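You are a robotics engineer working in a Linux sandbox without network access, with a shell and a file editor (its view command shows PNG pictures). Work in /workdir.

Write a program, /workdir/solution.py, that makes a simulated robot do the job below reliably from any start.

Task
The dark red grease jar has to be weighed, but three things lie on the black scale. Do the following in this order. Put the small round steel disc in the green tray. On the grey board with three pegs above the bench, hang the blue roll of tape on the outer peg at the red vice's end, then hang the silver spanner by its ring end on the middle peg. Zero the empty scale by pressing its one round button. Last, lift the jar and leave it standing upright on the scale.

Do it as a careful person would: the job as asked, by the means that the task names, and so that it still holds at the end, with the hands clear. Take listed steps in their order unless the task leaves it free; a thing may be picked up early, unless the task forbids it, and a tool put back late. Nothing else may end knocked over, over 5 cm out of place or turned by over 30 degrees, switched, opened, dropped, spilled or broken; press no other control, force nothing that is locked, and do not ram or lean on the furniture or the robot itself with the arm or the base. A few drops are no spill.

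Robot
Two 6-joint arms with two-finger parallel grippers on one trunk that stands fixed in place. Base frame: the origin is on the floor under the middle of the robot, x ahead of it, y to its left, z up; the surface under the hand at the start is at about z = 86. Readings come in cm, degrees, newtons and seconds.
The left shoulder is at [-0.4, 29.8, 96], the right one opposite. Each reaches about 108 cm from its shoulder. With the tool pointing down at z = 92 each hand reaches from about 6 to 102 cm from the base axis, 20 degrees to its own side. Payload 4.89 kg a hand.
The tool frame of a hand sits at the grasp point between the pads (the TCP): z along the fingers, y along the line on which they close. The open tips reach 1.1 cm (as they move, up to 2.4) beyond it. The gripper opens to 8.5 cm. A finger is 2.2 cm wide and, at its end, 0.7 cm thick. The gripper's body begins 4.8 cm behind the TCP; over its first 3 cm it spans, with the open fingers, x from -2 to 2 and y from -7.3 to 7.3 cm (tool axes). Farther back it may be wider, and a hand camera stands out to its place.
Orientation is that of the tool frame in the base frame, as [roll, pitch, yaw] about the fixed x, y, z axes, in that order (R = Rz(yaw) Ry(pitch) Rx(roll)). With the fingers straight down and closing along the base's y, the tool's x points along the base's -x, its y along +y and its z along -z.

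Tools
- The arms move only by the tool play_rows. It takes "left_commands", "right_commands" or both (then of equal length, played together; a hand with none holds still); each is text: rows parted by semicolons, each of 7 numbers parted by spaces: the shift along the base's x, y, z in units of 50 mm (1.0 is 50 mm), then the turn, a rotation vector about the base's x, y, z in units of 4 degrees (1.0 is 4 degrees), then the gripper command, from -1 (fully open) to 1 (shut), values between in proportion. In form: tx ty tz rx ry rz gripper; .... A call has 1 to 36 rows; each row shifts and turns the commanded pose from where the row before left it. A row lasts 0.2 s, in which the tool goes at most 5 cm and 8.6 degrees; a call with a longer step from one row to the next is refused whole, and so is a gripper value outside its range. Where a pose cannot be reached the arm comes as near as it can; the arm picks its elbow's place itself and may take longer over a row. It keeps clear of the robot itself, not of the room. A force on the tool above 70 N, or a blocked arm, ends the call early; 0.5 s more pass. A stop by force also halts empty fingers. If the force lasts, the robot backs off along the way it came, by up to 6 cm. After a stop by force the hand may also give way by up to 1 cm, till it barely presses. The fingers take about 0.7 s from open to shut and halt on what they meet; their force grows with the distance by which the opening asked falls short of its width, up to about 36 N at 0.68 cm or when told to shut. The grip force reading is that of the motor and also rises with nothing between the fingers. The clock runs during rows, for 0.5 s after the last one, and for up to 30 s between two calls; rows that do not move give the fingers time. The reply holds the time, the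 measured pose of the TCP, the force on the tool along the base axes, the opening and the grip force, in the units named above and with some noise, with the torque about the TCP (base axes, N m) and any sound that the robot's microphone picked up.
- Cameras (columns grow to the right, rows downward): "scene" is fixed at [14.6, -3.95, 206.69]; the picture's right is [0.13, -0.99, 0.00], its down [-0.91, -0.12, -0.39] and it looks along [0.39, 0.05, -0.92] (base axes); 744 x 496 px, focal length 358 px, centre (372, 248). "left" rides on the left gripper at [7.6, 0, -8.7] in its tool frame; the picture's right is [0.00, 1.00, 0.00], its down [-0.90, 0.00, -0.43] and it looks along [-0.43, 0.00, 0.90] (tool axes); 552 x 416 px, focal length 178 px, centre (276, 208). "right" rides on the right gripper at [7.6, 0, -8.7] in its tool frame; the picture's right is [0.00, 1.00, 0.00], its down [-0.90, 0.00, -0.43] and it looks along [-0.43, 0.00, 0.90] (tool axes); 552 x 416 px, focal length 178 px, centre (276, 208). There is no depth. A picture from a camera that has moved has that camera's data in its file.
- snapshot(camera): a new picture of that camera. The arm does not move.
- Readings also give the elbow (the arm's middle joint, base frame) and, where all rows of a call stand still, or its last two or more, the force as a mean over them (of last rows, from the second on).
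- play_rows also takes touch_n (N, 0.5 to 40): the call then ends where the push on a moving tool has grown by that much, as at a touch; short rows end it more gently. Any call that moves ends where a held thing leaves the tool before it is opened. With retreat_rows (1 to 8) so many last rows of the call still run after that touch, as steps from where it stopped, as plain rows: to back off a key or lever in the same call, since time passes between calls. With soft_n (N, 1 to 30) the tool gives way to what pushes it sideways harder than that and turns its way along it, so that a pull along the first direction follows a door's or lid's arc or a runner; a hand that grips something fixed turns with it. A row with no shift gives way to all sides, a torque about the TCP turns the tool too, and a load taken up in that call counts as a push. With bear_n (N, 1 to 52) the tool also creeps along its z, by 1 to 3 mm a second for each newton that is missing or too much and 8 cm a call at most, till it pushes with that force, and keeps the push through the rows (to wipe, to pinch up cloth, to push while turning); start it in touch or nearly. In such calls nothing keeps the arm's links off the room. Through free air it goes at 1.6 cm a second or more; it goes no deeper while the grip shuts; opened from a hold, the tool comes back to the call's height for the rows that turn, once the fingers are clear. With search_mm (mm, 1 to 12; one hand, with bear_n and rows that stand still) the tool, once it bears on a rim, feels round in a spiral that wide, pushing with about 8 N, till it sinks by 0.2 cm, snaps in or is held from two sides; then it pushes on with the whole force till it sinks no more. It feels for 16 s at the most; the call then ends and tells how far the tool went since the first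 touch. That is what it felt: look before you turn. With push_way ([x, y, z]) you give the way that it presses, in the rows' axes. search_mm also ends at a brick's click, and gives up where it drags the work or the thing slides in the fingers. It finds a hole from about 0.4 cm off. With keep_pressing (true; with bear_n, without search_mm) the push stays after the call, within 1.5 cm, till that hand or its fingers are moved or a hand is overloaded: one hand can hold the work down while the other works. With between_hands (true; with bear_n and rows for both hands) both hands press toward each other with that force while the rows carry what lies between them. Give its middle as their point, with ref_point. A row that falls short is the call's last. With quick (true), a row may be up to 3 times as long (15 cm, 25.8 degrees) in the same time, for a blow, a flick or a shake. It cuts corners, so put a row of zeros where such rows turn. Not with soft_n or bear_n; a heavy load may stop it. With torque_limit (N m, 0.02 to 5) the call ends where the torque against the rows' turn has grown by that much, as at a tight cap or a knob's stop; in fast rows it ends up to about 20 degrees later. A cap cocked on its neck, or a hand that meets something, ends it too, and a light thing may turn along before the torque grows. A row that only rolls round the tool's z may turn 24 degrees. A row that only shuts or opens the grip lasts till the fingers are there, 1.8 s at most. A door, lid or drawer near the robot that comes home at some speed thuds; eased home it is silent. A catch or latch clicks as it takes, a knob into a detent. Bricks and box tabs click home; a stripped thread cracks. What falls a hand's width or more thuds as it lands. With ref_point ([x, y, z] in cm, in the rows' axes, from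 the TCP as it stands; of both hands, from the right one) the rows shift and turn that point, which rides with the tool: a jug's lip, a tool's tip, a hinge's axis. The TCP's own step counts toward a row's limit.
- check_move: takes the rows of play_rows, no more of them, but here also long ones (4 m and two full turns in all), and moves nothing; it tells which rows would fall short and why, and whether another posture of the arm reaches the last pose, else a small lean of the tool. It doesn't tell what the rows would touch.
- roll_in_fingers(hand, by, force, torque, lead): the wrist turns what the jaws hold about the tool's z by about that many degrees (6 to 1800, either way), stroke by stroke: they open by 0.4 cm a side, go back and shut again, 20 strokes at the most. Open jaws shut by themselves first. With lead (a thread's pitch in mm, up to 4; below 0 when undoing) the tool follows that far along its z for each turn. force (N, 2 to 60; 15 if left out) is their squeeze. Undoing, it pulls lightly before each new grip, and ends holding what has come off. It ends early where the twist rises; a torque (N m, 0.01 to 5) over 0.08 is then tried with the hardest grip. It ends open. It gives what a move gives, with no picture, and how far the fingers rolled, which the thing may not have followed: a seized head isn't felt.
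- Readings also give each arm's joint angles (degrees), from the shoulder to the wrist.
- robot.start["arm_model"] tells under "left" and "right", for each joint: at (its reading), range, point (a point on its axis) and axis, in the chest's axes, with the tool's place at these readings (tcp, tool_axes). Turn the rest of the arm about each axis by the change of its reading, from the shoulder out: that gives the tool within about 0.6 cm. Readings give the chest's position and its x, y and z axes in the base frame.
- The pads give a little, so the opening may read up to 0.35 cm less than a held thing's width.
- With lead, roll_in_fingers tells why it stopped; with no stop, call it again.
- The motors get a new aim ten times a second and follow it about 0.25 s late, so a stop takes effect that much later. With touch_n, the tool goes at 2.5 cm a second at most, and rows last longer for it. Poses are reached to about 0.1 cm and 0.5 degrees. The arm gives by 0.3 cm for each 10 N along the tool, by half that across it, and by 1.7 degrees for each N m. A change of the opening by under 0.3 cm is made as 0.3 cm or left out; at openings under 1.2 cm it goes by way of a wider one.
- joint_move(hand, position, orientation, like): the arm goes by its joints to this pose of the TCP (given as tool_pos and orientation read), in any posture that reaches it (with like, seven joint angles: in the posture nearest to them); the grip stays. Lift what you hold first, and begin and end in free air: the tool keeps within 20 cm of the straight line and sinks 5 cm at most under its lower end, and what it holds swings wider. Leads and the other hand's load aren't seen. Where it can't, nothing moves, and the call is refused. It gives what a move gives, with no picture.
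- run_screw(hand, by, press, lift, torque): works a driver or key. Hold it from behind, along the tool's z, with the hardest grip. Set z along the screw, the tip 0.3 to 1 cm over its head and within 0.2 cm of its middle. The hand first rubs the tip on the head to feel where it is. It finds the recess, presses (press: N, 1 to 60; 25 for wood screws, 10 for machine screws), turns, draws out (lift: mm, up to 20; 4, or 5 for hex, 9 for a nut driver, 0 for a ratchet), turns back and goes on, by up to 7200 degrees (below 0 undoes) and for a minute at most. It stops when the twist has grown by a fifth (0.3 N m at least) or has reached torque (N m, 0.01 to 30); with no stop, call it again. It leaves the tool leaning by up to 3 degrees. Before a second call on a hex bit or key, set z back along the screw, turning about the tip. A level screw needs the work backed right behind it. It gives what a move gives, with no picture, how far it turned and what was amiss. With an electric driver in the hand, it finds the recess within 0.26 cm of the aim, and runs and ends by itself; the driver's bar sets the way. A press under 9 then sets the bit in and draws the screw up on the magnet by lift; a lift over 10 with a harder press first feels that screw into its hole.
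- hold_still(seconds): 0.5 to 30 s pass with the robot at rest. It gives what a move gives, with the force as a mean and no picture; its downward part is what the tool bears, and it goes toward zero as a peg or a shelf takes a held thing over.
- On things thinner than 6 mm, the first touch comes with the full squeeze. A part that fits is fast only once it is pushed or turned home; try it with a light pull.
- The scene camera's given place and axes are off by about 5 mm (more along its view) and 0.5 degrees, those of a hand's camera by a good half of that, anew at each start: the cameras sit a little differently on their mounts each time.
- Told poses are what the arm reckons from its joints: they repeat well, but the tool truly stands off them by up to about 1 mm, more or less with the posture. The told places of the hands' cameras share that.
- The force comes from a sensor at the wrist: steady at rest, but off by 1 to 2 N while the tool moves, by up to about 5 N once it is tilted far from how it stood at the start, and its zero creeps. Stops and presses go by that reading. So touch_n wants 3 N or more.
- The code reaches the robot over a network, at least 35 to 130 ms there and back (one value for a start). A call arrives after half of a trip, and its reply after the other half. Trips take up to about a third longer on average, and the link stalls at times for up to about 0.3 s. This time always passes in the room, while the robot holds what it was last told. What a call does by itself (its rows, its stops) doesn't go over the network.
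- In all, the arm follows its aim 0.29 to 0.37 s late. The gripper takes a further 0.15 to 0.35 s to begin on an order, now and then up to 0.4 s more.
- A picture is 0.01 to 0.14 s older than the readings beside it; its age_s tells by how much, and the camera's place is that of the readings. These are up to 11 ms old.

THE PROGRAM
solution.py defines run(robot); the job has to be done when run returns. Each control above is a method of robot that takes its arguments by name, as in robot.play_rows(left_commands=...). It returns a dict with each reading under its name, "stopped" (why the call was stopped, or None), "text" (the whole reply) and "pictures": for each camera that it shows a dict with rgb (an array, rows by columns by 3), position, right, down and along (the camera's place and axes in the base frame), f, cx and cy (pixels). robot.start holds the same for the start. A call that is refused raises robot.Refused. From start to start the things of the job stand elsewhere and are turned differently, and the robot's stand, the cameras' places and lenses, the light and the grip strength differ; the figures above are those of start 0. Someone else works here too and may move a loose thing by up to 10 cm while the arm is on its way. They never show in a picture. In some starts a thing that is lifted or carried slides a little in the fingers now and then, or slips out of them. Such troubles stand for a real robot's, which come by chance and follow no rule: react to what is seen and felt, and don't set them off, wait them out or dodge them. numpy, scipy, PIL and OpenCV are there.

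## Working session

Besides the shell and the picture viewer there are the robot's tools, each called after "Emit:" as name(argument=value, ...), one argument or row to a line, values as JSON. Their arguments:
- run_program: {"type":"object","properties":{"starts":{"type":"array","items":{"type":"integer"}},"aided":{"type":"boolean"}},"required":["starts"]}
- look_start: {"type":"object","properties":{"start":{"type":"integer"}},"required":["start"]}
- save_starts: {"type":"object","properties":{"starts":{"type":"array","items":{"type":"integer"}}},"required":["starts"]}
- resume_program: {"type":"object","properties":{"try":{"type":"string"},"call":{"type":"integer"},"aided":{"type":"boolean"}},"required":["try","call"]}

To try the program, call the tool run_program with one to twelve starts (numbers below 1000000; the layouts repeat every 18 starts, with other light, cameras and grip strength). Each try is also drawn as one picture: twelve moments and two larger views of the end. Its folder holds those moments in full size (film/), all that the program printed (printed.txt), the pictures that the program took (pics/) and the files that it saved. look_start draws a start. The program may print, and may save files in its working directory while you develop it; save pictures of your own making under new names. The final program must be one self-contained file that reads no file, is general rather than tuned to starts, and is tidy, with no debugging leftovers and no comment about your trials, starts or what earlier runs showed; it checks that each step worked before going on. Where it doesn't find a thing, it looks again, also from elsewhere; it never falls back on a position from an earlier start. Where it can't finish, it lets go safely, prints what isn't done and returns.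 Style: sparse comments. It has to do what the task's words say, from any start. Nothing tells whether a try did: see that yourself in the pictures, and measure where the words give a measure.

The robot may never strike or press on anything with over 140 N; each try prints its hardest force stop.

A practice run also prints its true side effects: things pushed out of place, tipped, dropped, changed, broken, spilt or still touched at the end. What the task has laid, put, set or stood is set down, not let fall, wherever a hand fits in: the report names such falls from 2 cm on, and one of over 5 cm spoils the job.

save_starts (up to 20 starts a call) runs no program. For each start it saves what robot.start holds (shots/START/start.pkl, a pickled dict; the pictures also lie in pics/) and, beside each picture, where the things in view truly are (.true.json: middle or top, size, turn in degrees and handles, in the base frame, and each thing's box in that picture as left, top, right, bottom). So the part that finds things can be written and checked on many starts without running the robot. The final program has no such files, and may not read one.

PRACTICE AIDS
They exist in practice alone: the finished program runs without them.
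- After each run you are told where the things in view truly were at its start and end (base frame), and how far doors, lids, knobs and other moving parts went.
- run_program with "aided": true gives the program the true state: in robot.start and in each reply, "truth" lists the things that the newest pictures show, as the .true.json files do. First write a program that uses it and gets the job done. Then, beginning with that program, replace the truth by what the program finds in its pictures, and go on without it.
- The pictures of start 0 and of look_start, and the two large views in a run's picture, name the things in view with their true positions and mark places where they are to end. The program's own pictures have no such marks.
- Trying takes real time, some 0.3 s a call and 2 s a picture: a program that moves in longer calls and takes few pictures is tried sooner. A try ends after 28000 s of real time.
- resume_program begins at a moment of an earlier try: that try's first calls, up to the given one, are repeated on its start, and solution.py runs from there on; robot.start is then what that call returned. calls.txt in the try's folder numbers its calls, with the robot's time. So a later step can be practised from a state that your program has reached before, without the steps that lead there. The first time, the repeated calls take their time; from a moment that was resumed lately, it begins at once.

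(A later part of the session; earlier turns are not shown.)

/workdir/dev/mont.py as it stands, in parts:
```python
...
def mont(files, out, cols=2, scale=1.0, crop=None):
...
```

```bash
cd /workdir && cat dev/p1_vision.py; cat dev/build.sh; cat dev/x_b.py dev/x_resume.py dev/p3_log.py; ls
```

```text
"""Clears the scale, zeroes it and stands the grease jar on it. Lengths are in cm, angles in degrees."""
import contextlib
import copy
import functools
from collections import namedtuple

import cv2
import numpy as np
from scipy import fft, ndimage, optimize
from scipy.spatial.transform import Rotation

BENCH = 86.0
UP = np.array([0.0, 0.0, 1.0])

# Log of red/green and blue/green relative to the bench mat, and the spread allowed in each.
TINTS = {'mat': (0, 0, 0.11, 0.09), 'grey': (0.2, 0.13, 0.1, 0.1), 'blue': (-0.06, 0.57, 0.2, 0.16),
         'tan': (0.3, -0.03, 0.18, 0.17), 'maroon': (0.68, 0.19, 0.3, 0.11), 'green': (-0.33, -0.25, 0.2, 0.16),
         'red': (1.2, 0.05, 0.3, 0.15), 'board': (0.13, 0.16, 0.09, 0.08)}


# ---------------------------------------------------------------- shapes (points in a plane are complex numbers)

Term = namedtuple('Term', 'feature height points weights')
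Spot = namedtuple('Spot', 'score place yaw base')


def turn(degrees):
    return np.exp(1j * np.radians(degrees))


def xyz(place, z):
    return np.stack(np.broadcast_arrays(np.real(place), np.imag(place), z), -1).astype(float)


def flat(points):
    return points[..., 0] + 1j * points[..., 1]


def arc(radius, centre=0, start=0, end=360):
    normals = turn(np.linspace(start, end, 2 * int(4 + radius * (end - start) / 15) + 1)[1::2])
    return centre + radius * normals, normals


def line(a, b):
    count = int(3 + 3 * abs(b - a))
    return np.linspace(a, b, count) + 0j, np.full(count, 1j * (b - a) / abs(b - a))


def join(*curves):
    return tuple(np.concatenate(part) for part in zip(*curves))


def flanks(a, b):
    return join(line(a, b), line(np.conj(a), np.conj(b)))


def box(length, width, centre=0, corner=0.0):
    a, b = length / 2, width / 2
    sides = (a, b - corner, 1), (a, b - corner, -1), (b, a - corner, 1j), (b, a - corner, -1j)
    return join(*(line(centre + (p + q * 1j) * way, centre + (p - q * 1j) * way) for p, q, way in sides))


def term(feature, height, weight, *curves):
    points, normals = join(*curves)
    return Term(feature, height, points, weight * (normals ** 2 if feature == 'edge' else abs(normals)) / len(points))


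def merged(shape):
    layers = dict.fromkeys(part[:2] for part in shape)
    return [Term(*layer, *join(*(part[2:] for part in shape if part[:2] == layer))) for layer in layers]


PAN_HEIGHT, PAN_SIZE, PAN_MIDDLE = 1.8, (21.8, 16.8), 1.8
DISPLAY_AT, BUTTON_AT = -8.6, -8.6 - 5.5j
TRAY_SIZE, TRAY_FLOOR, TRAY_RIM = (11.0, 10.0), 0.4, 3.0
JAR_HEIGHT, JAR_RADIUS = 15.0, 5.0
RING_AT = 7.5

DISPLAY_SHAPE = [term('edge', PAN_HEIGHT, 1.0, box(2.4, 6.0))]
SCALE_SHAPE = [term('edge', PAN_HEIGHT, 0.3, box(*PAN_SIZE, corner=2)),
               term('edge', PAN_HEIGHT, 0.15, box(2.4, 6.0, DISPLAY_AT)),
               term('bright', PAN_HEIGHT, 0.1, box(1.6, 5, DISPLAY_AT)),
               term('grey', PAN_HEIGHT, 0.15, box(19.5, 14.3, corner=1), box(12, 8)),
               term('dark', PAN_HEIGHT, 0.1, box(19.5, 14.3, corner=1), box(12, 8)),
               term('mat', PAN_HEIGHT / 2, 0.2, box(25, 20, corner=3))]
BUTTON_SHAPE = [term('edge', 0.25, 0.5, arc(0.8)),
                term('bright', 0.25, 0.5, line(-0.4, 0.4), line(0.4 - 0.3j, 0.4 + 0.3j))]
TRAY_SHAPE = [term('edge', TRAY_RIM, 0.35, box(*TRAY_SIZE, corner=1)),
              term('green', TRAY_RIM, 0.45, box(9.6, 8.6), box(6, 5)),
              term('mat', TRAY_RIM / 2, 0.2, box(15, 14, corner=2))]
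JAR_SHAPE = [term('edge', JAR_HEIGHT, 0.3, arc(2.0)),
             term('edge', 11.3, 0.1, arc(4.1)),
             term('maroon', JAR_HEIGHT, 0.1, arc(1.5)),
             term('maroon', 11, 0.25, arc(3.8)),
             term('maroon', 6, 0.2, arc(4.2)),
             term('maroon', JAR_HEIGHT, -0.25, arc(7.5))]
BELLY_SHAPE = [term('edge', 8.5, 0.5, arc(4.87)),
               term('maroon', 8.5, 0.5, arc(4.47)),
               term('maroon', 8.5, -0.5, arc(5.27))]
DISC_SHAPE = [term('edge', 1.0, 0.85, arc(1.56)),
              term('edge', 1.0, -0.5, arc(1.0), arc(2.2)),
              term('bright', 1.0, 0.25, arc(1.25), arc(0.8)),
              term('blue', 1.9, -0.3, arc(2.6))]
TAPE_SHAPE = [term('edge', 1.9, 0.35, arc(2.05), arc(3.1)),
              term('blue', 1.9, 0.45, arc(2.4), arc(2.8)),
              term('tan', 1.9, 0.2, arc(1.85))]
SHAFT = join(flanks(-5.3 + 0.84j, -1 + 0.66j), flanks(-1 + 0.66j, 6.1 + 0.62j))
JAW = join(arc(1.48, -7.35, 45, 120), arc(1.48, -7.35, -120, -45))
SPANNER_SHAPE = [term('edge', 0.65, 0.19, arc(1.1, RING_AT, -140, 140)),
                 term('edge', 0.65, 0.25, arc(0.66, RING_AT)),
                 term('edge', 0.65, 0.28, SHAFT),
                 term('edge', 0.65, 0.18, JAW),
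                 term('edge', 0.65, 0.1, *(line(x - 0.4j, x + 0.4j) for x in range(-4, 6))),
                 term('grey', 0.65, 0.05, line(-6, 6)),
                 term('dark', 0.65, -0.15, line(-6, 6)),
                 term('bright', 0.65, 0.16, line(-6, 6), arc(0.95, -7.3, -120, 120)),
                 term('bright', 0.65, -0.1, flanks(-5 + 1.4j, 6 + 1.15j))]
EDGEWISE_SHAPE = [term('edge', 1.8, 0.45, flanks(-6 + 0.24j, 6 + 0.24j)),
                  term('bright', 1.8, 0.55, line(-8, 8)),
                  term('bright', 1.8, -0.55, flanks(-7 + 0.8j, 7 + 0.8j))]
HUNG_SPANNER_SHAPE = [term('edge', 0.65, 0.3, arc(1.05, RING_AT, -140, 140), arc(0.66, RING_AT)),
                      term('edge', 0.65, 0.45, SHAFT),
                      term('edge', 0.65, 0.15, JAW),
                      term('grey', 0.65, 0.1, line(-6, 6))]


# ---------------------------------------------------------------- seeing

def mat_colour(picture):
    rgb = cv2.blur(picture['rgb'].astype(np.float32), (3, 3)).reshape(-1, 3) + 1
    lead = np.log(rgb[:, 1] ** 2 / (rgb[:, 0] * rgb[:, 2]))
    lit = rgb[:, 1] > 45
    greenish = lit & (lead > 0.65 * np.percentile(lead[lit], 92))
    return np.median(rgb[greenish], 0)


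def tint(rgb, name):
    rgb = cv2.GaussianBlur(rgb, (0, 0), 0.7)
    if name == 'dark':
        return np.clip((0.85 - rgb.max(2)) / 0.35, 0, 1)
    if name == 'bright':
        return tint(rgb, 'grey') ** 0.3 * np.clip((rgb[..., 1] - 0.6) / 0.6, 0, 1)
    red, blue, red_spread, blue_spread = TINTS[name]
    off = ((np.log(rgb[..., 0] / rgb[..., 1]) - red) / red_spread) ** 2 \
        + ((np.log(rgb[..., 2] / rgb[..., 1]) - blue) / blue_spread) ** 2
    return 1 / (1 + off ** 3)


def edges(rgb):
    """Edge normals at twice their angle, so that either contrast counts; about 1 long on a clear edge."""
    root = cv2.GaussianBlur(np.sqrt(rgb), (0, 0), 0.9)
    grey = root.mean(2, keepdims=True)
    rows, columns = np.gradient(np.dstack([grey, 2 * (root - grey)]), axis=(0, 1))
    field = ((rows + 1j * columns) ** 2).sum(2)
    strength = np.abs(field).astype(np.float32)
    return field / np.sqrt((strength + 1e-9) * (cv2.dilate(strength, np.ones((5, 5))) + 0.012 ** 2))


class View:
    """A picture and its camera. Colours are relative to the mat; `hidden` are convex bodies that block the view."""

    def __init__(self, picture, mat, hidden=()):
        self.origin = np.array(picture['position'], float)
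        self.axes = np.array([picture['down'], picture['right'], picture['along']], float)
        self.focal, self.centre = picture['f'], np.array([picture['cy'], picture['cx']]) - 0.5
        self.rgb = (picture['rgb'] / mat + 0.04).astype(np.float32)
        self.clear = np.ones(self.rgb.shape[:2], np.uint8)
        for corners in hidden:
            cv2.fillConvexPoly(self.clear, cv2.convexHull(self.pixels(corners)[:, ::-1].astype(np.int32)), 0)

    def edges(self):
        field = edges(self.rgb)
        return np.dstack([field.real, field.imag]).astype(np.float32)

    def pixels(self, points):
        local = (points - self.origin) @ self.axes.T
        return self.centre + self.focal * local[..., :2] / np.maximum(local[..., 2:], 0.01)

    def sample(self, image, points):
        at = self.pixels(points).astype(np.float32).reshape(len(points), -1, 2)
        values = cv2.remap(image, at[..., 1], at[..., 0], cv2.INTER_LINEAR, borderMode=cv2.BORDER_REPLICATE)
        seen = cv2.remap(self.clear, at[..., 1], at[..., 0], cv2.INTER_NEAREST)
        return values.reshape(points.shape[:-1] + image.shape[2:]), seen.reshape(points.shape[:-1])

    def within(self, origin, axes):
        """The same view, with its camera given in another frame."""
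        other = copy.copy(self)
        other.origin, other.axes = (self.origin - origin) @ axes, self.axes @ axes
        return other


def plan(views, feature, points):
    """A feature on a level grid of points, as a mean over the views that show them."""
    total = count = 0
    for view in views:
        rgb, seen = view.sample(view.rgb, points)
        total = total + seen * (edges(rgb) if feature == 'edge' else tint(rgb, feature))
        count = count + seen
    return total / np.maximum(count, 1)


def grid(centre, half, step):
    ticks = np.arange(-round(half / step), round(half / step) + 1) * step
    return centre + ticks[:, None] + 1j * ticks


def match(views, shape, near, radius, base, step, yaws=(0,), allowed=None):
    """The best pose, within a radius, of a shape that stands on a level surface."""
    shape = merged(shape)
    extent = max(abs(part.points).max() for part in shape)
    cells = grid(near, radius + extent + 2 * step, step)
    maps = [plan(views, part.feature, xyz(cells, base + part.height)) for part in shape]
    size = (fft.next_fast_len(len(cells)),) * 2
    spectra = [fft.fft2(layer.astype(np.complex64), size) for layer in maps]
    valid = (abs(cells - near) <= radius) & (True if allowed is None else allowed(cells))
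    if not valid.any():
        return Spot(0.0, near, 0.0, base)

    def posed(part, yaw):
        return part.points * turn(yaw) / step, part.weights * (turn(2 * yaw) if part.feature == 'edge' else 1)

    def best_at(yaw):
        total = 0
        for part, spectrum in zip(shape, spectra):
            points, weights = posed(part, yaw)
            kernel = np.zeros(size, np.complex64)
            np.add.at(kernel, (np.rint(points.real).astype(int), np.rint(points.imag).astype(int)), weights)
            total = total + spectrum * fft.fft2(kernel).conj()
        scores = fft.ifft2(total).real[:len(cells), :len(cells)][valid]
        return scores.max(), cells[valid][scores.argmax()], yaw

    def misfit(pose):
        total = 0
        for part, layer in zip(shape, maps):
            points, weights = posed(part, pose[2] if len(yaws) > 1 else yaws[0])
            points += (pose[0] + 1j * pose[1] - cells[0, 0]) / step
            total -= (ndimage.map_coordinates(layer, [points.real, points.imag], order=1) * weights.conj()).real.sum()
        return total

    def polish(place, yaw):
        simplex = np.array([place.real, place.imag, yaw]) + np.vstack([np.zeros(3), np.diag([step, step, 1.5])])
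        fit = optimize.minimize(misfit, simplex[0], method='Nelder-Mead',
                                options=dict(initial_simplex=simplex, xatol=0.02, fatol=1e-3))
        pose = fit.x if abs(fit.x[0] + 1j * fit.x[1] - place) < 4 * step else simplex[0]
        return Spot(-misfit(pose), pose[0] + 1j * pose[1], pose[2] if len(yaws) > 1 else yaws[0], base)

    rough = sorted(map(best_at, yaws), key=lambda found: -found[0])
    return best(polish(place, yaw) for _, place, yaw in rough[:4])


def best(spots):
    return max(spots, key=lambda spot: spot.score)


def fit_outline(views, outline, start, spread):
    """Moves an outline in space until it lies on the edges in all views. Gives the score and the place."""
    place = start
    for steps in (np.linspace(-1, 1, 21) * spread, np.linspace(-0.1, 0.1, 11) * spread):
        places = place + np.stack(np.meshgrid(steps, steps, steps), -1).reshape(-1, 3)
        scores = 0
        for view in views:
            points, tangents = outline(view.origin - place)
            along = flat(view.pixels(place + points + 0.01 * tangents) - view.pixels(place + points))
            values, seen = view.sample(view.edges, places[:, None] + points)
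            scores = scores - (seen * (flat(values) * (abs(along) / along) ** 2).real).mean(1) / len(views)
        place = places[scores.argmax()]
    return scores.max(), place


def circle(centre, axis, radius, count):
    """Points and tangents of a circle whose axis lies in the x-z plane."""
    angles = np.linspace(0, 2 * np.pi, count, endpoint=False)[:, None]
    side = np.array([0.0, 1.0, 0.0])
    first = np.cross(axis, side)
    return (centre + radius * (np.cos(angles) * first + np.sin(angles) * side),
            np.cos(angles) * side - np.sin(angles) * first)


# A peg, from the end of its upturned tip.
PEG_BEND, PEG_FOOT, PEG_RADIUS = np.array([1.35, 0, -0.95]), np.array([8.1, 0, -0.95]), 0.3
PEG_SLOPE = PEG_BEND / np.linalg.norm(PEG_BEND)


def peg_outline(eye):
    def sides(a, b, count):
        out = np.cross(b - a, eye - a)
        out *= PEG_RADIUS / np.linalg.norm(out)
        return [(np.linspace(a, b, count) + side * out, np.tile(b - a, (count, 1))) for side in (1, -1)]

    return join(circle(np.zeros(3), PEG_SLOPE, PEG_RADIUS, 20), circle(PEG_FOOT, np.array([1.0, 0, 0]), 0.9, 12),
                *sides(0.2 * PEG_BEND, 0.9 * PEG_BEND, 6), *sides(PEG_BEND + [0.4, 0, 0], PEG_FOOT - [2, 0, 0], 14))


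Hoop = namedtuple('Hoop', 'radii thickness lever')
TAPE_HOOP, SPANNER_HOOP = Hoop((1.72, 2.05, 3.1), 1.9, 0.0), Hoop((0.755, 1.02), 0.84, 3.7)
Hold = namedtuple('Hold', 'score middle pivot')


def fit_hoop(view, hoop, start, pivot, spread):
    """A held hoop, in the tool's axes, that has pivoted between the pads by the given angle."""
    axis = Rotation.from_euler('y', pivot, degrees=True).apply(UP)
    half = axis * hoop.thickness / 2

    def outline(eye):
        far, tangents = circle(half, axis, hoop.radii[0], 32)
        shown = ((eye - far) * (far - half)).sum(1) < 0
        return join((far[shown], tangents[shown]), *(circle(-half, axis, radius, 32) for radius in hoop.radii))

    return Hold(*fit_outline([view], outline, start, spread), pivot)


def track_hoop(view, hoop, last, turns, spread):
    """How a hoop sits in the fingers now; of like fits, the one nearest to how it sat before."""
    def reach(pivot):
        return hoop.lever * np.array([np.cos(np.radians(pivot)), 0, -np.sin(np.radians(pivot))])

    holds = [fit_hoop(view, hoop, last.middle - reach(last.pivot) + reach(pivot), pivot, spread)
             for pivot in last.pivot + np.arange(-turns, turns + 1, 4)]
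    return max(holds, key=lambda hold: hold.score - 0.05 * (hold.middle - last.middle)[2] ** 2
               - 1e-4 * (hold.pivot - last.pivot) ** 2)


def text_width(view, scale):
    """How wide the writing on the scale's display is."""
    expected = scale.place + DISPLAY_AT * turn(scale.yaw)
    panel = match([view], DISPLAY_SHAPE, expected, 1.5, scale.base, 0.08, (scale.yaw,))
    across = np.linspace(-2.7, 2.7, 109)
    cells = panel.place + (np.linspace(-0.7, 0.8, 16)[:, None] + 1j * across) * turn(scale.yaw)
    shade = view.sample(view.rgb, xyz(cells, scale.base + PAN_HEIGHT))[0].mean(2)
    paper = ndimage.maximum_filter1d(shade.max(0), 15)
    ink = 1 - np.sort(shade, 0)[:3].mean(0) / paper
    return np.ptp(across[ink >= 0.5 * ink.max()]) if panel.score > 0.45 else None


def find_pegs(views):
    """The tips of three evenly spaced pegs on a board that faces the robot, from right to left, and a score."""
    step = 0.4
    axes = np.arange(70, 115, step), np.arange(-50, 50, step), np.arange(BENCH + 30, BENCH + 62, step)
    cells = np.stack(np.meshgrid(*axes, indexing='ij'), -1).astype(np.float32)
    marks = []
    for view in views:
        back = cv2.medianBlur(np.uint8(np.clip(view.rgb * 100, 1, 255)), 21).astype(np.float32) / 100
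        odd = np.clip(cv2.GaussianBlur(abs(np.log(view.rgb / back)).mean(2), (0, 0), 0.8) / 0.2, 0, 1)
        values, seen = view.sample((odd * tint(back, 'board') * (1 - tint(view.rgb, 'blue'))).astype(np.float32), cells)
        marks.append(values * seen)
    marks = np.prod(marks, 0) ** (1 / len(views))
    body = np.vstack([np.linspace(0 * PEG_BEND, PEG_BEND, 3), np.linspace(PEG_BEND, PEG_FOOT, 12)])
    collar = PEG_FOOT + [[0, 0.5, 0], [0, -0.5, 0], [0, 0, 0.5], [0, 0, -0.5]]
    air = np.vstack([body[:-3] + [0, 1.4, 0], body[:-3] - [0, 1.4, 0], [[-1.5, 0, 0.5], [-2.5, 0, -0.9]]])

    def mean_over(points):
        return sum(np.roll(marks, -np.rint(p / step).astype(int), (0, 1, 2)) for p in points) / len(points)

    single = 0.7 * mean_over(body) + 0.3 * mean_over(collar) - mean_over(air)
    loose = ndimage.maximum_filter(single, 3)
    options = []
    for gap in range(int(9 / step), int(25 / step)):
        triple = single + np.roll(loose, gap, 1) + np.roll(loose, -gap, 1)
        options.append((triple.max() / 3, gap * step, triple.argmax()))
    score, gap, index = max(options)
    return score, cells.reshape(-1, 3)[index] + np.outer([-1, 0, 1], [0, gap, 0])


def carve(views, cells):
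    """An upper bound on the height of what stands on the bench: space in front of bare mat is empty."""
    space = xyz(cells[..., None], BENCH + np.arange(23))
    empty = np.zeros(space.shape[:-1], bool)
    for view in views:
        bare = cv2.erode(cv2.medianBlur(np.uint8(tint(view.rgb, 'mat') > 0.4), 5), np.ones((5, 5)))
        empty |= np.multiply(*view.sample(bare, space)) > 0
    patches, _ = ndimage.label(ndimage.binary_opening(empty[..., 0], np.ones((3, 3))))
    mat = np.argwhere(patches == 1 + np.bincount(patches.ravel(), minlength=2)[1:].argmax())
    bench = cv2.fillConvexPoly(np.zeros(cells.shape, np.uint8), cv2.convexHull(mat[:, ::-1].astype(np.int32)), 1)
    return np.cumprod(~empty, 2).sum(2) * ndimage.binary_erosion(bench)
cd /workdir/dev; cat p1_vision.py p2_job.py $@ > ../solution.py; python -m py_compile ../solution.py
def run(robot):
    global find_pegs, TRIES
    find_pegs = lambda views: (1, np.array([[93.7, -12, 133], [93.7, 4, 133], [93.7, 20, 133]]))
    Job.measure_peg = lambda self, guess: guess
    job = _setup(robot); job.find(job.right, SCALE)
    np.save('heights.npy', job.heights)
    job.where[SPANNER] = Spot(0, 87.7 + 4j, 0, BENCH)
    try: job.find(job.right, SPANNER)
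    except Exception as e: print(repr(e))
    job.scene(); job.right.view()


def _fresh(robot):
    r = dict(robot._r.hold_still(seconds=0.5))
    r['pictures'] = {c: robot._r.snapshot(camera=c)['pictures'][c] for c in ('scene', 'left', 'right')}
    robot.start = r
    return Job(robot)
def _setup(robot):
    global _LOG
    _LOG = open('log.txt', 'w'); robot = _Proxy(robot)
    job = _fresh(robot); job.right.asked = 8.4; job.right.set_opening(8.5)
    job.right.shift(UP * max(0, 125 - job.right.position[2])); job.right.move([33.5, -19.5, 139.3], 0, 0)
    _J.clear(); job = _fresh(robot); job.survey()
    return job


import pickle as _pickle, inspect as _inspect, time as _time
_LOG = None; _N = [0, 0.0]
def _f(v):
    if isinstance(v, Thing): return v.name
    if isinstance(v, Arm): return v.side
    if isinstance(v, View): return 'V'
    if isinstance(v, (complex, np.complexfloating)): return '(%.2f %.2f)' % (v.real, v.imag)
    if isinstance(v, (float, np.floating)): return '%.2f' % v
    if isinstance(v, np.ndarray) and v.size > 9: return 'arr'
    if isinstance(v, (tuple, list, np.ndarray)): return '[' + ' '.join(_f(x) for x in v) + ']' if len(v) < 10 else 'seq'
    return str(v)[:60]
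def _log(*a): print('%3d %5.1f' % tuple(_N), *a, file=_LOG, flush=True)
def _wrap(owner, name, show=(), state=False):
    fn = owner[name] if isinstance(owner, dict) else getattr(owner, name)
    def w(*a, **k):
        try: r = fn(*a, **k)
        except Exception as e:
            _log(name, 'RAISED', repr(e)[:150]); raise
        extra = 'pos %s sp %.0f li %.0f F %s op %.2f' % (_f(a[0].position), a[0].spin, a[0].lift, np.round(a[0].force, 1), a[0].opening) if state else ''
        _log(name, *[_f(a[i]) for i in show if i < len(a)], *(['t%g' % k['touch']] if k.get('touch') else []), '->', _f(r), extra); return r
    if isinstance(owner, dict): owner[name] = w
    else: setattr(owner, name, w)
_wrap(Arm, 'move', (1,), True); _wrap(Arm, 'set_opening', (1,), True); _wrap(Arm, 'lower', (1, 2))
for _n, _s in (('spot', (1,)), ('still_there', (1,)), ('stance', (2,)), ('measure_peg', ()), ('thread', ()), ('hangs', (2,)), ('grasp', (1, 2)), ('note', (1, 2))): _wrap(Job, _n, _s)
for _n in ('find_pegs', 'track_hoop', 'text_width'): _wrap(globals(), _n)
_fit_hoop = fit_hoop
def fit_hoop(v, h, s, p, spread):
    r = _fit_hoop(v, h, s, p, spread)
    if spread < .35: _log('seated', _f(r))
    return r
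_fit_outline = fit_outline
def fit_outline(v, o, s, spread):
    r = _fit_outline(v, o, s, spread)
    if o is peg_outline: _log('peg', _f(r))
    return r
_match = match
def match(views, shape, *a, **k):
    r = _match(views, shape, *a, **k)
    if shape is BUTTON_SHAPE or shape is BELLY_SHAPE or a[2] < 0 or a[1] > 40: _log('match', _f(r))
    return r
class _Proxy:
    def __init__(s, r): s._r = r; s.start = r.start; s.Refused = r.Refused; s.pic = 0
    def __getattr__(s, name):
        def call(**k):
            o = getattr(s._r, name)(**k); _N[0] += 1; _N[1] = o.get('time_s', _N[1])
            if name == 'snapshot': s.pic += 1; _log('PIC', s.pic, k['camera'])
            notes = [l for l in o['text'].split('\n') if l.startswith('heard') or 'short' in l or 'limit' in l]
            if notes or (o.get('stopped') and 'as much as' not in o['stopped']): _log('TEXT', str(o.get('stopped'))[:120], str(notes)[:200])
            if 'truth' in o and 'right_tool_pos' in o and _J and _J[0].right.load:
                ld = _J[0].right.load; R = Rotation.from_euler('xyz', o['right_orientation'], degrees=True).as_matrix()
                for t in o['truth']:
                    if t['name'].endswith(ld.name): _log('HELD', ld.name, _f((np.array(t.get('centre', t.get('middle'))) - o['right_tool_pos']) @ R), 'op', o['right_opening'])
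            return o
        return call
_J = []; _init = Job.__init__
def _init2(self, r): _init(self, r); _J.append(self)
Job.__init__ = _init2
_run = run
def run(robot):
    global _LOG
    _LOG = open('log.txt', 'w'); t = _time.process_time()
    _run(_Proxy(robot)); print('sim %.0f s, cpu %.0f s' % (_N[1], _time.process_time() - t))
__pycache__
dev
pics
runs
shots
solution.py
start0
```

```bash
cd /workdir && ls runs | tail -30; ls runs/034_start217 runs/035* ; cat runs/034_start217/printed.txt; grep -n -i "stop" runs/034_start217/calls.txt | head -30; sed -n 205,260p runs/034_start217/calls.txt | cut -c1-200
```

```text
028_start109
029_start109
030_start109
031_start109
032_start109
033_start200
033_start201
033_start202
033_start203
033_start204
033_start205
033_start206
033_start207
033_start208
033_start209
033_start210
033_start211
034_start211
034_start212
034_start213
034_start214
034_start215
034_start216
034_start217
034_start218
034_start219
034_start220
034_start221
034_start229
035_start217
runs/034_start217:
calls.txt
film
film.png
pics
printed.txt
solution.py

runs/035_start217:
calls.txt
film
film.png
heights.npy
log.txt
pics
printed.txt
solution.py
Trying again: the disc slipped out of the fingers.
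Trying again: the spanner slipped out of the fingers.
At the peg the spanner slipped out of the fingers.
Trying again: the spanner does not hang on its peg.
Trying again: the right arm was stopped on its way.
Trying again: the right arm was stopped on its way.
Trying again: the right arm was stopped on its way.
Trying again: the right arm was stopped on its way.
Trying again: the right arm was stopped on its way.
Trying again: the right arm was stopped on its way.
Trying again: the right arm was stopped on its way.
Trying again: the right arm was stopped on its way.
Trying again: the right arm was stopped on its way.
Trying again: the right arm was stopped on its way.
Giving up: it went wrong 12 times. Not done: hang the spanner on the middle peg; zero the scale; stand the jar on the scale.
205 324.3 s play_rows
206 324.4 s snapshot
207 326.9 s play_rows
208 328.2 s play_rows
209 328.3 s snapshot
210 330.5 s play_rows
211 333.2 s play_rows
212 334.3 s play_rows
213 334.4 s snapshot
214 336.9 s play_rows
215 336.9 s snapshot
216 339.0 s play_rows
217 341.1 s play_rows
218 342.6 s play_rows
219 345.5 s play_rows
220 346.4 s play_rows
221 346.5 s snapshot
222 350.1 s play_rows
223 351.5 s play_rows
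224 351.5 s snapshot
225 354.2 s play_rows
226 354.3 s snapshot
227 356.4 s play_rows
228 357.4 s play_rows
229 358.3 s play_rows
230 358.3 s snapshot
231 359.4 s snapshot
232 363.2 s play_rows
233 364.1 s play_rows
234 364.2 s snapshot
235 366.2 s play_rows
236 368.5 s play_rows
237 369.4 s play_rows
238 369.5 s snapshot
239 371.7 s play_rows
240 373.6 s play_rows
241 373.7 s snapshot
242 376.2 s play_rows
243 377.5 s play_rows
244 377.6 s snapshot
245 380.0 s play_rows
246 380.1 s snapshot
247 381.8 s play_rows
248 386.0 s play_rows
249 388.1 s play_rows
250 388.2 s snapshot
251 390.7 s play_rows
252 390.8 s snapshot
253 392.7 s play_rows
254 395.5 s play_rows
255 397.0 s play_rows
256 400.0 s play_rows
257 400.9 s play_rows
258 400.9 s snapshot
259 404.5 s play_rows
260 405.8 s play_rows
```

View /workdir/runs/034_start217/film.png

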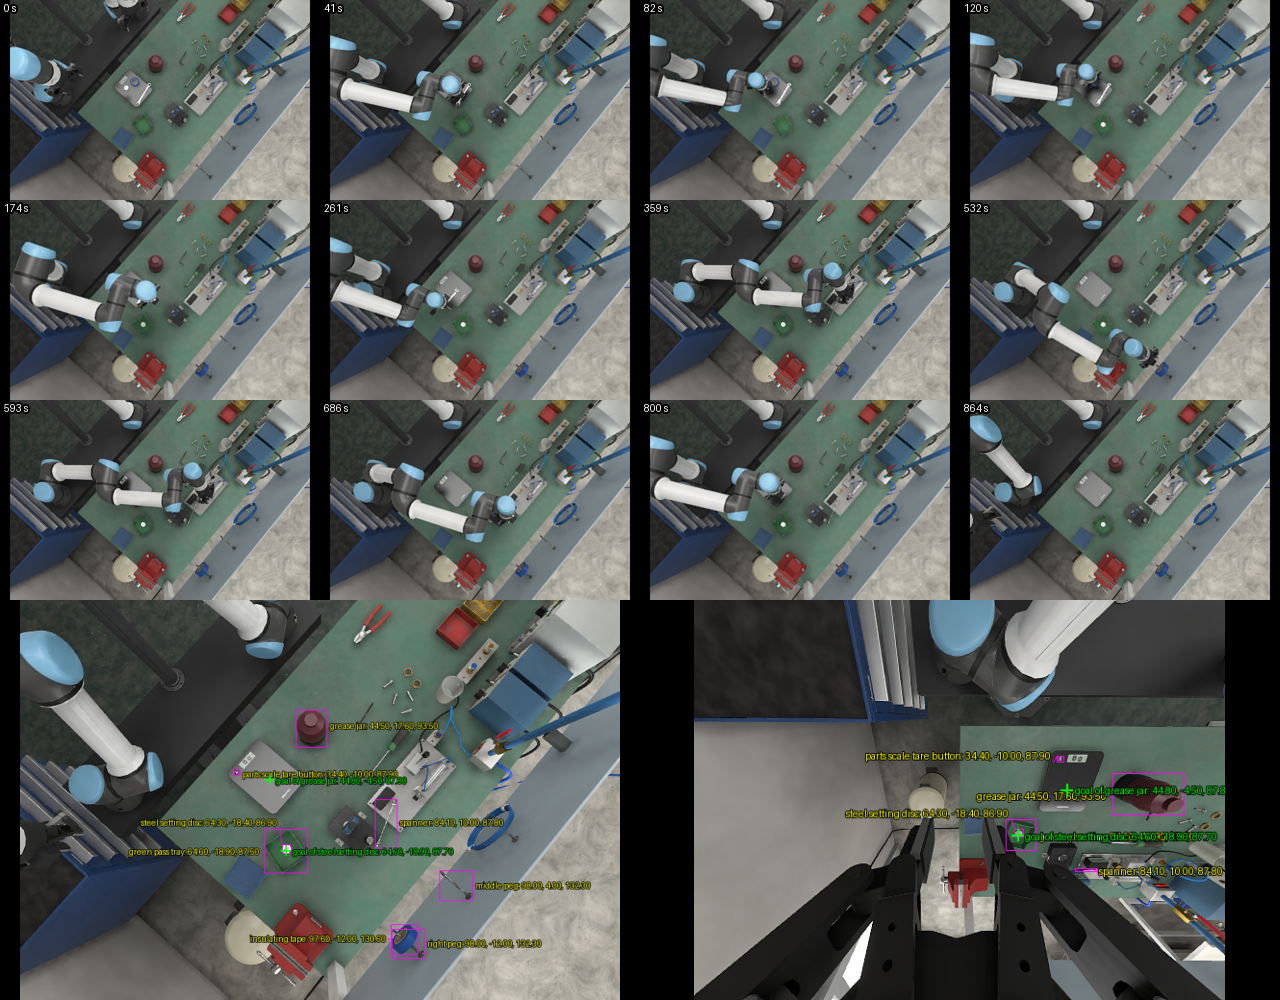

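```bash
cd /workdir && grep -v "spot\|note" runs/035_start217/log.txt | cut -c1-170 | tail -90; ls runs/035_start217/pics | head -80 | tr '\n' ' '
```

```text
 25 394.1 move [88.19 14.90 92.85] -> False pos [84.47 14.75 110.57] sp -0 li 35 F [-1.1 -0.4 -2.1] op 8.49
 26 396.2 move [66.60 8.17 92.85] -> False pos [69.47 8.12 111.54] sp 0 li 15 F [-0.2 -0.1 -1.4] op 8.49
 27 397.5 move [66.60 8.17 86.00] -> False pos [69.42 8.24 104.75] sp 0 li 15 F [-0.2 -0.1 -1. ] op 8.51
 28 397.5 PIC 9 right
 29 400.4 move [66.52 8.33 93.21] -> False pos [69.39 8.29 111.88] sp 0 li 15 F [-0.6 -0.6 -1.7] op 8.49
 30 402.7 move [87.70 8.00 93.21] -> False pos [83.12 8.05 111.51] sp 0 li 38 F [-1.4 -0.4 -2.3] op 8.49
 31 402.7 PIC 10 right
 32 405.6 move [72.78 8.00 93.22] -> False pos [75.59 7.93 111.91] sp 0 li 15 F [-0.5  0.1 -0.9] op 8.51
 33 406.6 move [72.78 8.00 92.79] -> False pos [75.67 8.00 111.46] sp 0 li 15 F [-0.5 -0.6 -1.2] op 8.49
 34 406.6 PIC 11 right
 35 409.3 move [75.36 19.25 92.80] -> False pos [70.64 19.28 111.18] sp 0 li 38 F [-1.1 -0.7 -2.4] op 8.49
 36 410.6 move [75.36 19.25 86.00] -> False pos [70.73 19.26 104.32] sp 0 li 38 F [-1.1 -0.4 -1.8] op 8.49
 37 410.6 PIC 12 right
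 38 413.2 move [75.39 19.27 93.01] -> False pos [70.72 19.27 111.21] sp 0 li 38 F [-1.5 -0.6 -2.2] op 8.49
 39 415.9 move [87.70 -12.00 93.01] -> False pos [90.44 -12.01 111.71] sp 0 li 15 F [-0.4  0.  -1. ] op 8.51
 40 417.2 move [87.70 -12.00 86.00] -> False pos [90.66 -11.99 104.71] sp 0 li 15 F [-0.8  0.2 -1.1] op 8.51
 41 417.2 PIC 13 right
 42 420.1 move [72.78 -12.00 86.04] -> False pos [80.45 -12.04 103.31] sp 0 li 0 F [-0.1 -0.2 -0.5] op 8.49
 43 420.1 PIC 14 right
 44 422.6 move [72.88 -12.01 93.22] -> False pos [80.38 -12.02 110.54] sp 0 li 0 F [-0.1  0.  -1.2] op 8.51
 45 425.0 TEXT None ['right hand out of reach, approached as far as the arm can: row 8 (row 8: joint 3 at its end (1 is at the shoulder); short by 3.0 cm and 2.0 degrees)
 45 425.0 move [87.70 28.00 93.22] -> False pos [81.70 7.90 111.88] sp 0 li 19 F [-0.9 -0.5 -1.5] op 8.49
 46 426.0 TEXT None ['right hand out of reach, approached as far as the arm can: row 1 (row 1: joint 3 at its end (1 is at the shoulder); short by 1.2 cm and 1.0 degrees)
 46 426.0 move [87.70 28.00 86.00] -> False pos [81.71 9.10 111.42] sp 0 li 20 F [-0.4 -0.4 -1.4] op 8.49
 47 426.0 PIC 15 right
 48 428.1 move [80.62 9.22 92.92] -> False pos [81.57 9.13 111.72] sp 0 li 20 F [-0.3  0.2 -1.6] op 8.49
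 49 429.8 move [75.07 20.98 92.92] -> False pos [70.54 21.03 111.31] sp 0 li 38 F [-1.  -1.1 -3.1] op 8.49
 50 431.1 move [75.07 20.98 86.00] -> False pos [70.37 21.06 104.31] sp 0 li 38 F [-0.8 -0.6 -2.5] op 8.49
 51 431.1 PIC 16 right
 52 433.4 move [74.35 30.94 86.01] -> False pos [69.65 30.95 104.28] sp 0 li 38 F [-0.6 -0.7 -2.2] op 8.51
 53 433.4 PIC 17 right
 54 435.3 move [72.78 28.00 86.00] -> False pos [68.17 28.02 104.33] sp 0 li 38 F [-0.8 -0.1 -1.6] op 8.49
 55 435.3 PIC 18 right
 56 437.2 move [72.90 28.20 88.22] -> False pos [68.20 28.16 106.54] sp 0 li 38 F [-1.4 -0.5 -2.8] op 8.49
 57 438.5 TEXT None ['right hand out of reach, approached as far as the arm can: row 2 (row 2: joint 3 at its end (1 is at the shoulder); short by 2.9 cm and 0.0 degrees)
 57 438.5 move [84.07 34.60 88.22] -> False pos [71.31 29.78 106.58] sp 0 li 38 F [-1.  -0.5 -2.2] op 8.51
 58 439.6 TEXT None ['right hand out of reach, approached as far as the arm can: row 1 (row 1: joint 3 at its end (1 is at the shoulder); short by 2.4 cm and 1.0 degrees)
 58 439.6 move [84.07 34.60 87.22] -> False pos [71.40 29.87 106.48] sp 0 li 38 F [-1.6 -0.5 -2.2] op 8.49
 59 439.6 PIC 19 right
 60 441.3 TEXT None ['right hand out of reach, approached as far as the arm can: row 1 (row 1: joint 3 at its end (1 is at the shoulder); short by 3.3 cm and 1.0 degrees)
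 60 441.3 move [90.19 38.26 88.22] -> False pos [71.46 29.79 106.51] sp 0 li 38 F [-1.3 -0.8 -2.3] op 8.49
 61 442.2 TEXT None ['right hand out of reach, approached as far as the arm can: row 1 (row 1: joint 3 at its end (1 is at the shoulder); short by 2.4 cm and 1.0 degrees)
 61 442.2 move [90.19 38.26 86.55] -> False pos [71.55 29.86 106.40] sp 0 li 38 F [-1.9 -0.3 -2. ] op 8.49
 62 442.2 PIC 20 right
 63 445.9 move [57.85 8.00 88.11] -> False pos [65.42 7.98 105.51] sp 0 li 0 F [ 0.1  0.4 -1. ] op 8.49
 64 446.8 move [57.85 8.00 86.00] -> False pos [65.45 8.00 103.20] sp 0 li 0 F [-0.2  0.1 -0.4] op 8.51
 65 446.8 PIC 21 right
 66 449.9 move [57.85 -12.00 86.00] -> False pos [65.49 -12.00 103.30] sp 0 li 0 F [ 0.4  0.2 -0.4] op 8.49
 67 449.9 PIC 22 right
 68 452.6 move [57.86 -11.95 93.21] -> False pos [65.46 -11.95 110.57] sp 0 li 0 F [-0.4  0.1 -0.9] op 8.51
 69 455.4 move [87.70 -32.00 93.21] -> False pos [90.54 -31.99 111.88] sp 0 li 15 F [-0.9 -0.1 -0.9] op 8.51
 70 456.3 move [87.70 -32.00 92.79] -> False pos [90.60 -32.05 111.44] sp 0 li 15 F [-0.8  0.2 -1. ] op 8.49
 71 456.3 PIC 23 right
 72 458.7 move [87.42 -47.14 92.79] -> False pos [90.25 -47.13 111.51] sp 0 li 15 F [-0.4 -0.1 -1.2] op 8.51
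 73 458.7 PIC 24 right
 74 460.9 move [86.51 -36.89 92.83] -> False pos [89.45 -36.89 111.42] sp 0 li 15 F [-0.3  0.1 -0.8] op 8.49
 75 460.9 PIC 25 right
 76 466.5 TEXT None ['right hand out of reach, approached as far as the arm can: row 18 (row 18: joint 3 at its end (1 is at the shoulder); short by 2.0 cm and 0.0 degree
 76 466.5 move [57.85 28.00 92.79] -> False pos [61.30 26.22 111.42] sp 0 li 15 F [-0.4 -0.3 -1.5] op 8.49
 77 467.8 move [57.85 28.00 86.00] -> False pos [60.74 27.89 104.65] sp 0 li 15 F [-0.8 -0.3 -1.1] op 8.49
 78 467.8 PIC 26 right
 79 470.6 TEXT None ['right hand out of reach, approached as far as the arm can: row 3 (row 3: joint 3 at its end (1 is at the shoulder); short by 0.7 cm and 0.0 degrees)
 79 470.6 move [57.88 27.95 94.02] -> False pos [60.67 27.86 108.82] sp 0 li 15 F [-1.3 -0.6 -1.5] op 8.49
 80 474.6 move [72.78 -32.00 94.02] -> False pos [80.35 -31.95 111.30] sp 0 li 0 F [ 0.   0.4 -0.5] op 8.51
 81 474.6 PIC 27 right
 82 479.9 move [42.92 8.00 94.01] -> False pos [50.54 7.93 111.26] sp 0 li 0 F [ 0.1  0.3 -0.7] op 8.49
 83 481.6 move [42.92 8.00 86.00] -> False pos [50.55 8.00 103.30] sp 0 li 0 F [-0.6  0.1 -0.1] op 8.49
 84 481.6 PIC 28 right
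 85 484.9 move [42.98 7.94 94.02] -> False pos [50.53 7.97 111.33] sp 0 li 0 F [-0.3  0.3 -0.2] op 8.49
 86 488.7 move [57.85 -32.00 94.02] -> False pos [65.43 -31.97 111.32] sp 0 li 0 F [-0.2  0.  -0.5] op 8.49
 87 488.7 PIC 29 right
 88 491.7 move [42.92 -12.00 94.02] -> False pos [50.53 -12.02 111.33] sp 0 li 0 F [ 0.1 -0.1 -1.1] op 8.49
 89 493.2 move [42.92 -12.00 86.00] -> False pos [50.55 -12.00 103.34] sp 0 li 0 F [-0.2 -0.1  0.1] op 8.49
 90 493.2 PIC 30 right
 91 498.2 move [42.92 28.00 86.05] -> False pos [50.61 27.96 103.36] sp 0 li 0 F [-0.1  0.1 -0.3] op 8.49
 92 498.2 PIC 31 right
 93 500.4 move [43.07 28.00 91.12] -> False pos [50.62 27.99 108.39] sp 0 li 0 F [-0.3  0.1 -1.1] op 8.49
 94 505.0 move [42.92 -32.00 91.12] -> False pos [50.55 -31.97 108.39] sp 0 li 0 F [-0.1  0.3 -0.6] op 8.49
 95 505.0 PIC 32 right
 96 509.7 move [28.00 8.00 91.12] -> False pos [35.58 7.97 108.36] sp 0 li 0 F [ 0.6  0.3 -1.1] op 8.49
 97 511.9 move [28.00 8.00 86.00] -> False pos [35.59 8.04 103.33] sp 0 li 0 F [0.2 0.2 0. ] op 8.49
 98 511.9 PIC 33 right
 99 515.1 move [28.00 -12.00 86.04] -> False pos [35.65 -12.01 103.35] sp 0 li 0 F [ 0.4  0.1 -0.4] op 8.49
100 515.1 PIC 34 right
101 519.4 move [28.00 28.00 86.06] -> False pos [35.53 28.05 103.37] sp 0 li 0 F [-0.3 -0.1 -0.3] op 8.51
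102 519.4 PIC 35 right
103 524.3 move [28.00 -32.00 86.08] -> False pos [35.66 -32.04 103.33] sp 0 li 0 F [-0.2 -0.1 -0.8] op 8.49
104 524.3 PIC 36 right
105 524.3 PIC 37 scene
106 524.3 PIC 38 right
258_scene.json 258_scene.png 259_left.json 259_left.png 260_right.json 260_right.png 265_scene.json 265_scene.png 266_left.json 266_left.png 267_right.json 267_right.png 271_right.json 271_right.png 273_right.json 273_right.png 275_right.json 275_right.png 277_right.json 277_right.png 281_right.json 281_right.png 285_right.json 285_right.png 288_right.json 288_right.png 289_scene.json 289_scene.png 293_right.json 293_right.png 296_right.json 296_right.png 299_right.json 299_right.png 302_right.json 302_right.png 307_right.json 307_right.png 309_right.json 309_right.png 313_right.json 313_right.png 317_right.json 317_right.png 319_right.json 319_right.png 322_right.json 322_right.png 326_right.json 326_right.png 329_right.json 329_right.png 332_right.json 332_right.png 334_right.json 334_right.png 338_right.json 338_right.png 341_right.json 341_right.png 343_right.json 343_right.png 346_right.json 346_right.png 349_right.json 349_right.png 352_right.json 352_right.png 356_right.json 356_right.png 359_right.json 359_right.png 361_right.json 361_right.png 364_right.json 364_right.png 368_right.json 368_right.png 370_right.json 370_right.png 
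```

```bash
cd /workdir/dev && cat mont.py edge_ev.py; python -c "
from mont import mont
import glob
d='../runs/035_start217/pics/'
mont([d+f'{n}_right.png' for n in (285,288,293,296,299,302)],'/tmp/a.png',3,1)
"
```

```text
import sys, cv2, numpy as np
def mont(files, out, cols=2, scale=1.0, crop=None):
    ims=[]
    for f in files:
        im=cv2.imread(f) if isinstance(f,str) else f
        if crop: im=im[crop[1]:crop[3],crop[0]:crop[2]]
        im=cv2.resize(im,None,fx=scale,fy=scale,interpolation=cv2.INTER_CUBIC)
        if isinstance(f,str): cv2.putText(im,'/'.join(f.split('/')[-3:]),(3,12),0,0.4,(0,255,255),1)
        ims.append(im)
    H=max(i.shape[0] for i in ims); W=max(i.shape[1] for i in ims)
    rows=(len(ims)+cols-1)//cols
    M=np.zeros((rows*H,cols*W,3),np.uint8)
    for k,i in enumerate(ims): M[k//cols*H:k//cols*H+i.shape[0],k%cols*W:k%cols*W+i.shape[1]]=i
    cv2.imwrite(out,M)
if __name__=='__main__':
    mont(sys.argv[3:],'/tmp/v.png',int(sys.argv[1]),float(sys.argv[2]))
import sys, glob, json, re, numpy as np
from PIL import Image
src=open('/workdir/dev/p1_vision.py').read()+open('/workdir/dev/p2_job.py').read(); exec(src)
def pics(run):
    al=sorted(f for f in glob.glob(f'/workdir/runs/{run}/pics/*.png') if '/000_' not in f)
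    n=max(int(m) for m in re.findall(r'PIC (\d+)',open(f'/workdir/runs/{run}/log.txt').read()))
    return al
def load(f):
    p=json.load(open(f[:-4]+'.json')); p['rgb']=np.array(Image.open(f).convert('RGB')); return p
```

View /tmp/a.png

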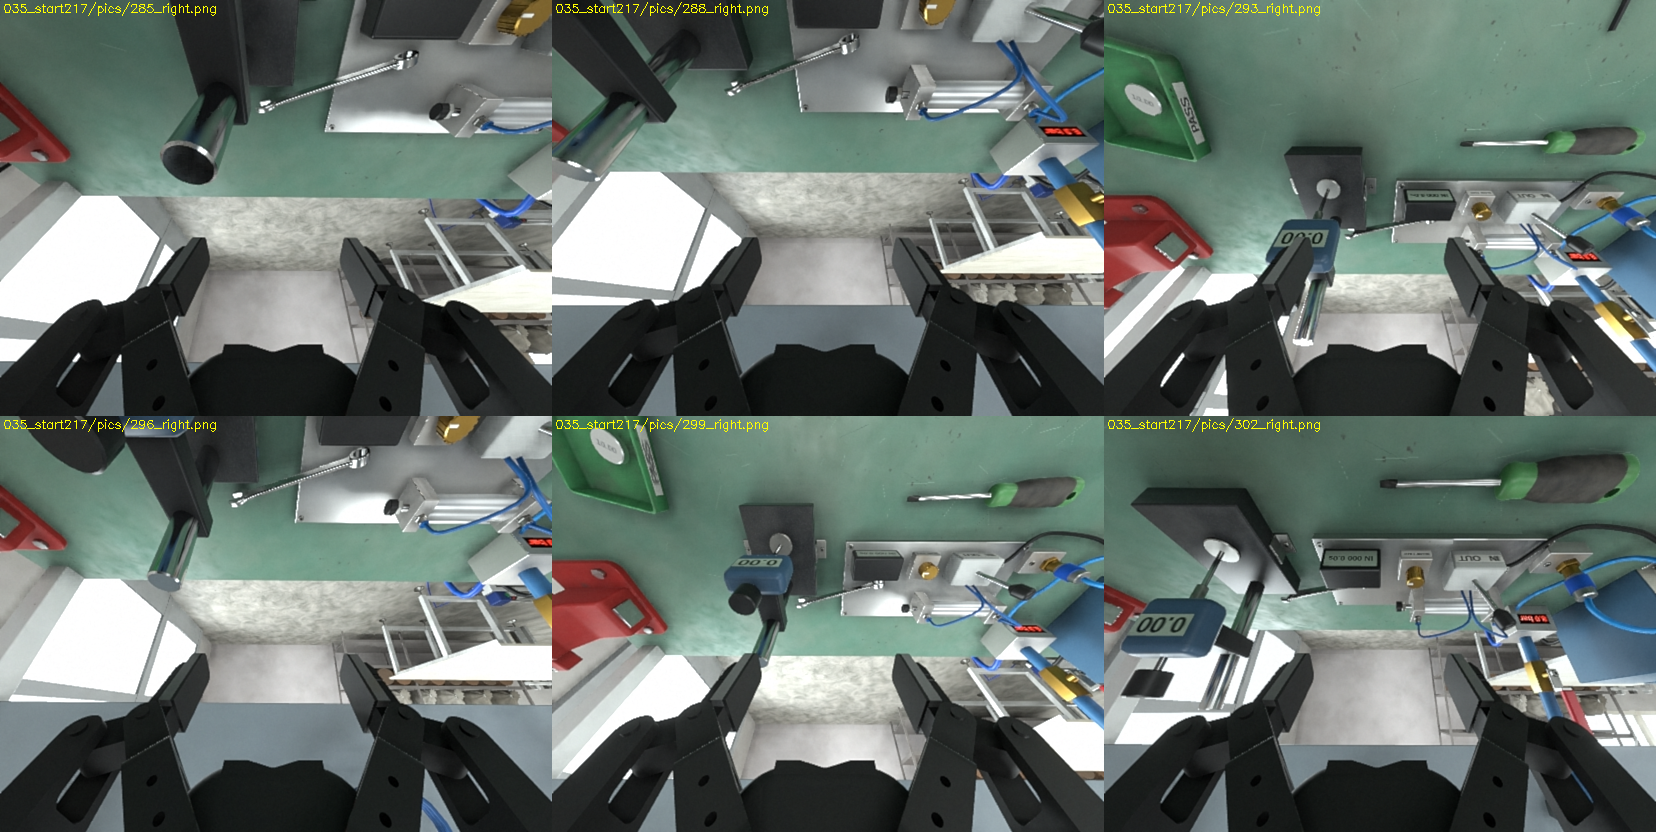

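```bash
cd /workdir/dev && ls ../runs/034_start217/pics | grep png | head -14 | tr '\n' ' '; sed -n 1,32p ../runs/034_start217/calls.txt | tr '\n' ';'; cat ../runs/034_start217/pics/000_right.json | head -40 | tr -d '\n '; ls ../shots | tr '\n' ' '; cat ed.py
```

```text
000_left.png 000_right.png 000_scene.png 005_right.png 007_right.png 011_right.png 014_right.png 018_right.png 021_right.png 025_right.png 027_right.png 031_right.png 034_right.png 035_scene.png 1 1.8 s play_rows;2 3.9 s play_rows;3 10.0 s play_rows;4 10.1 s snapshot;5 12.2 s play_rows;6 12.3 s snapshot;7 15.3 s play_rows;8 16.4 s hold_still;9 16.4 s snapshot;10 17.8 s play_rows;11 18.9 s hold_still;12 19.1 s snapshot;13 20.4 s play_rows;14 21.5 s hold_still;15 21.6 s snapshot;16 22.9 s play_rows;17 24.0 s hold_still;18 24.1 s snapshot;19 25.6 s play_rows;20 27.5 s play_rows;21 27.5 s snapshot;22 30.1 s play_rows;23 30.1 s snapshot;24 36.6 s play_rows;25 38.6 s play_rows;26 38.7 s snapshot;27 39.9 s play_rows;28 41.2 s play_rows;29 41.3 s snapshot;30 41.4 s snapshot;31 44.8 s play_rows;32 47.2 s play_rows;{"position":[25.95,-19.4,147.98],"right":[0.0011,1.0,0.0015],"down":[0.9027,-0.0017,0.4303],"along":[0.4303,0.001,-0.9027],"f":178.5,"cx":276.0,"cy":208.0,"age_s":0.12}0 1 10 11 12 13 14 15 16 17 2 3 4 5 6 7 8 9 class Ed:
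    def __init__(s,p): s.p='/workdir/dev/'+p; s.s=open(s.p).read()
    def __call__(s,a,b):
        assert s.s.count(a)==1,(s.s.count(a),a); s.s=s.s.replace(a,b)
    def __enter__(s): return s
    def __exit__(s,t,*a):
        if t is None: open(s.p,'w').write(s.s)
```

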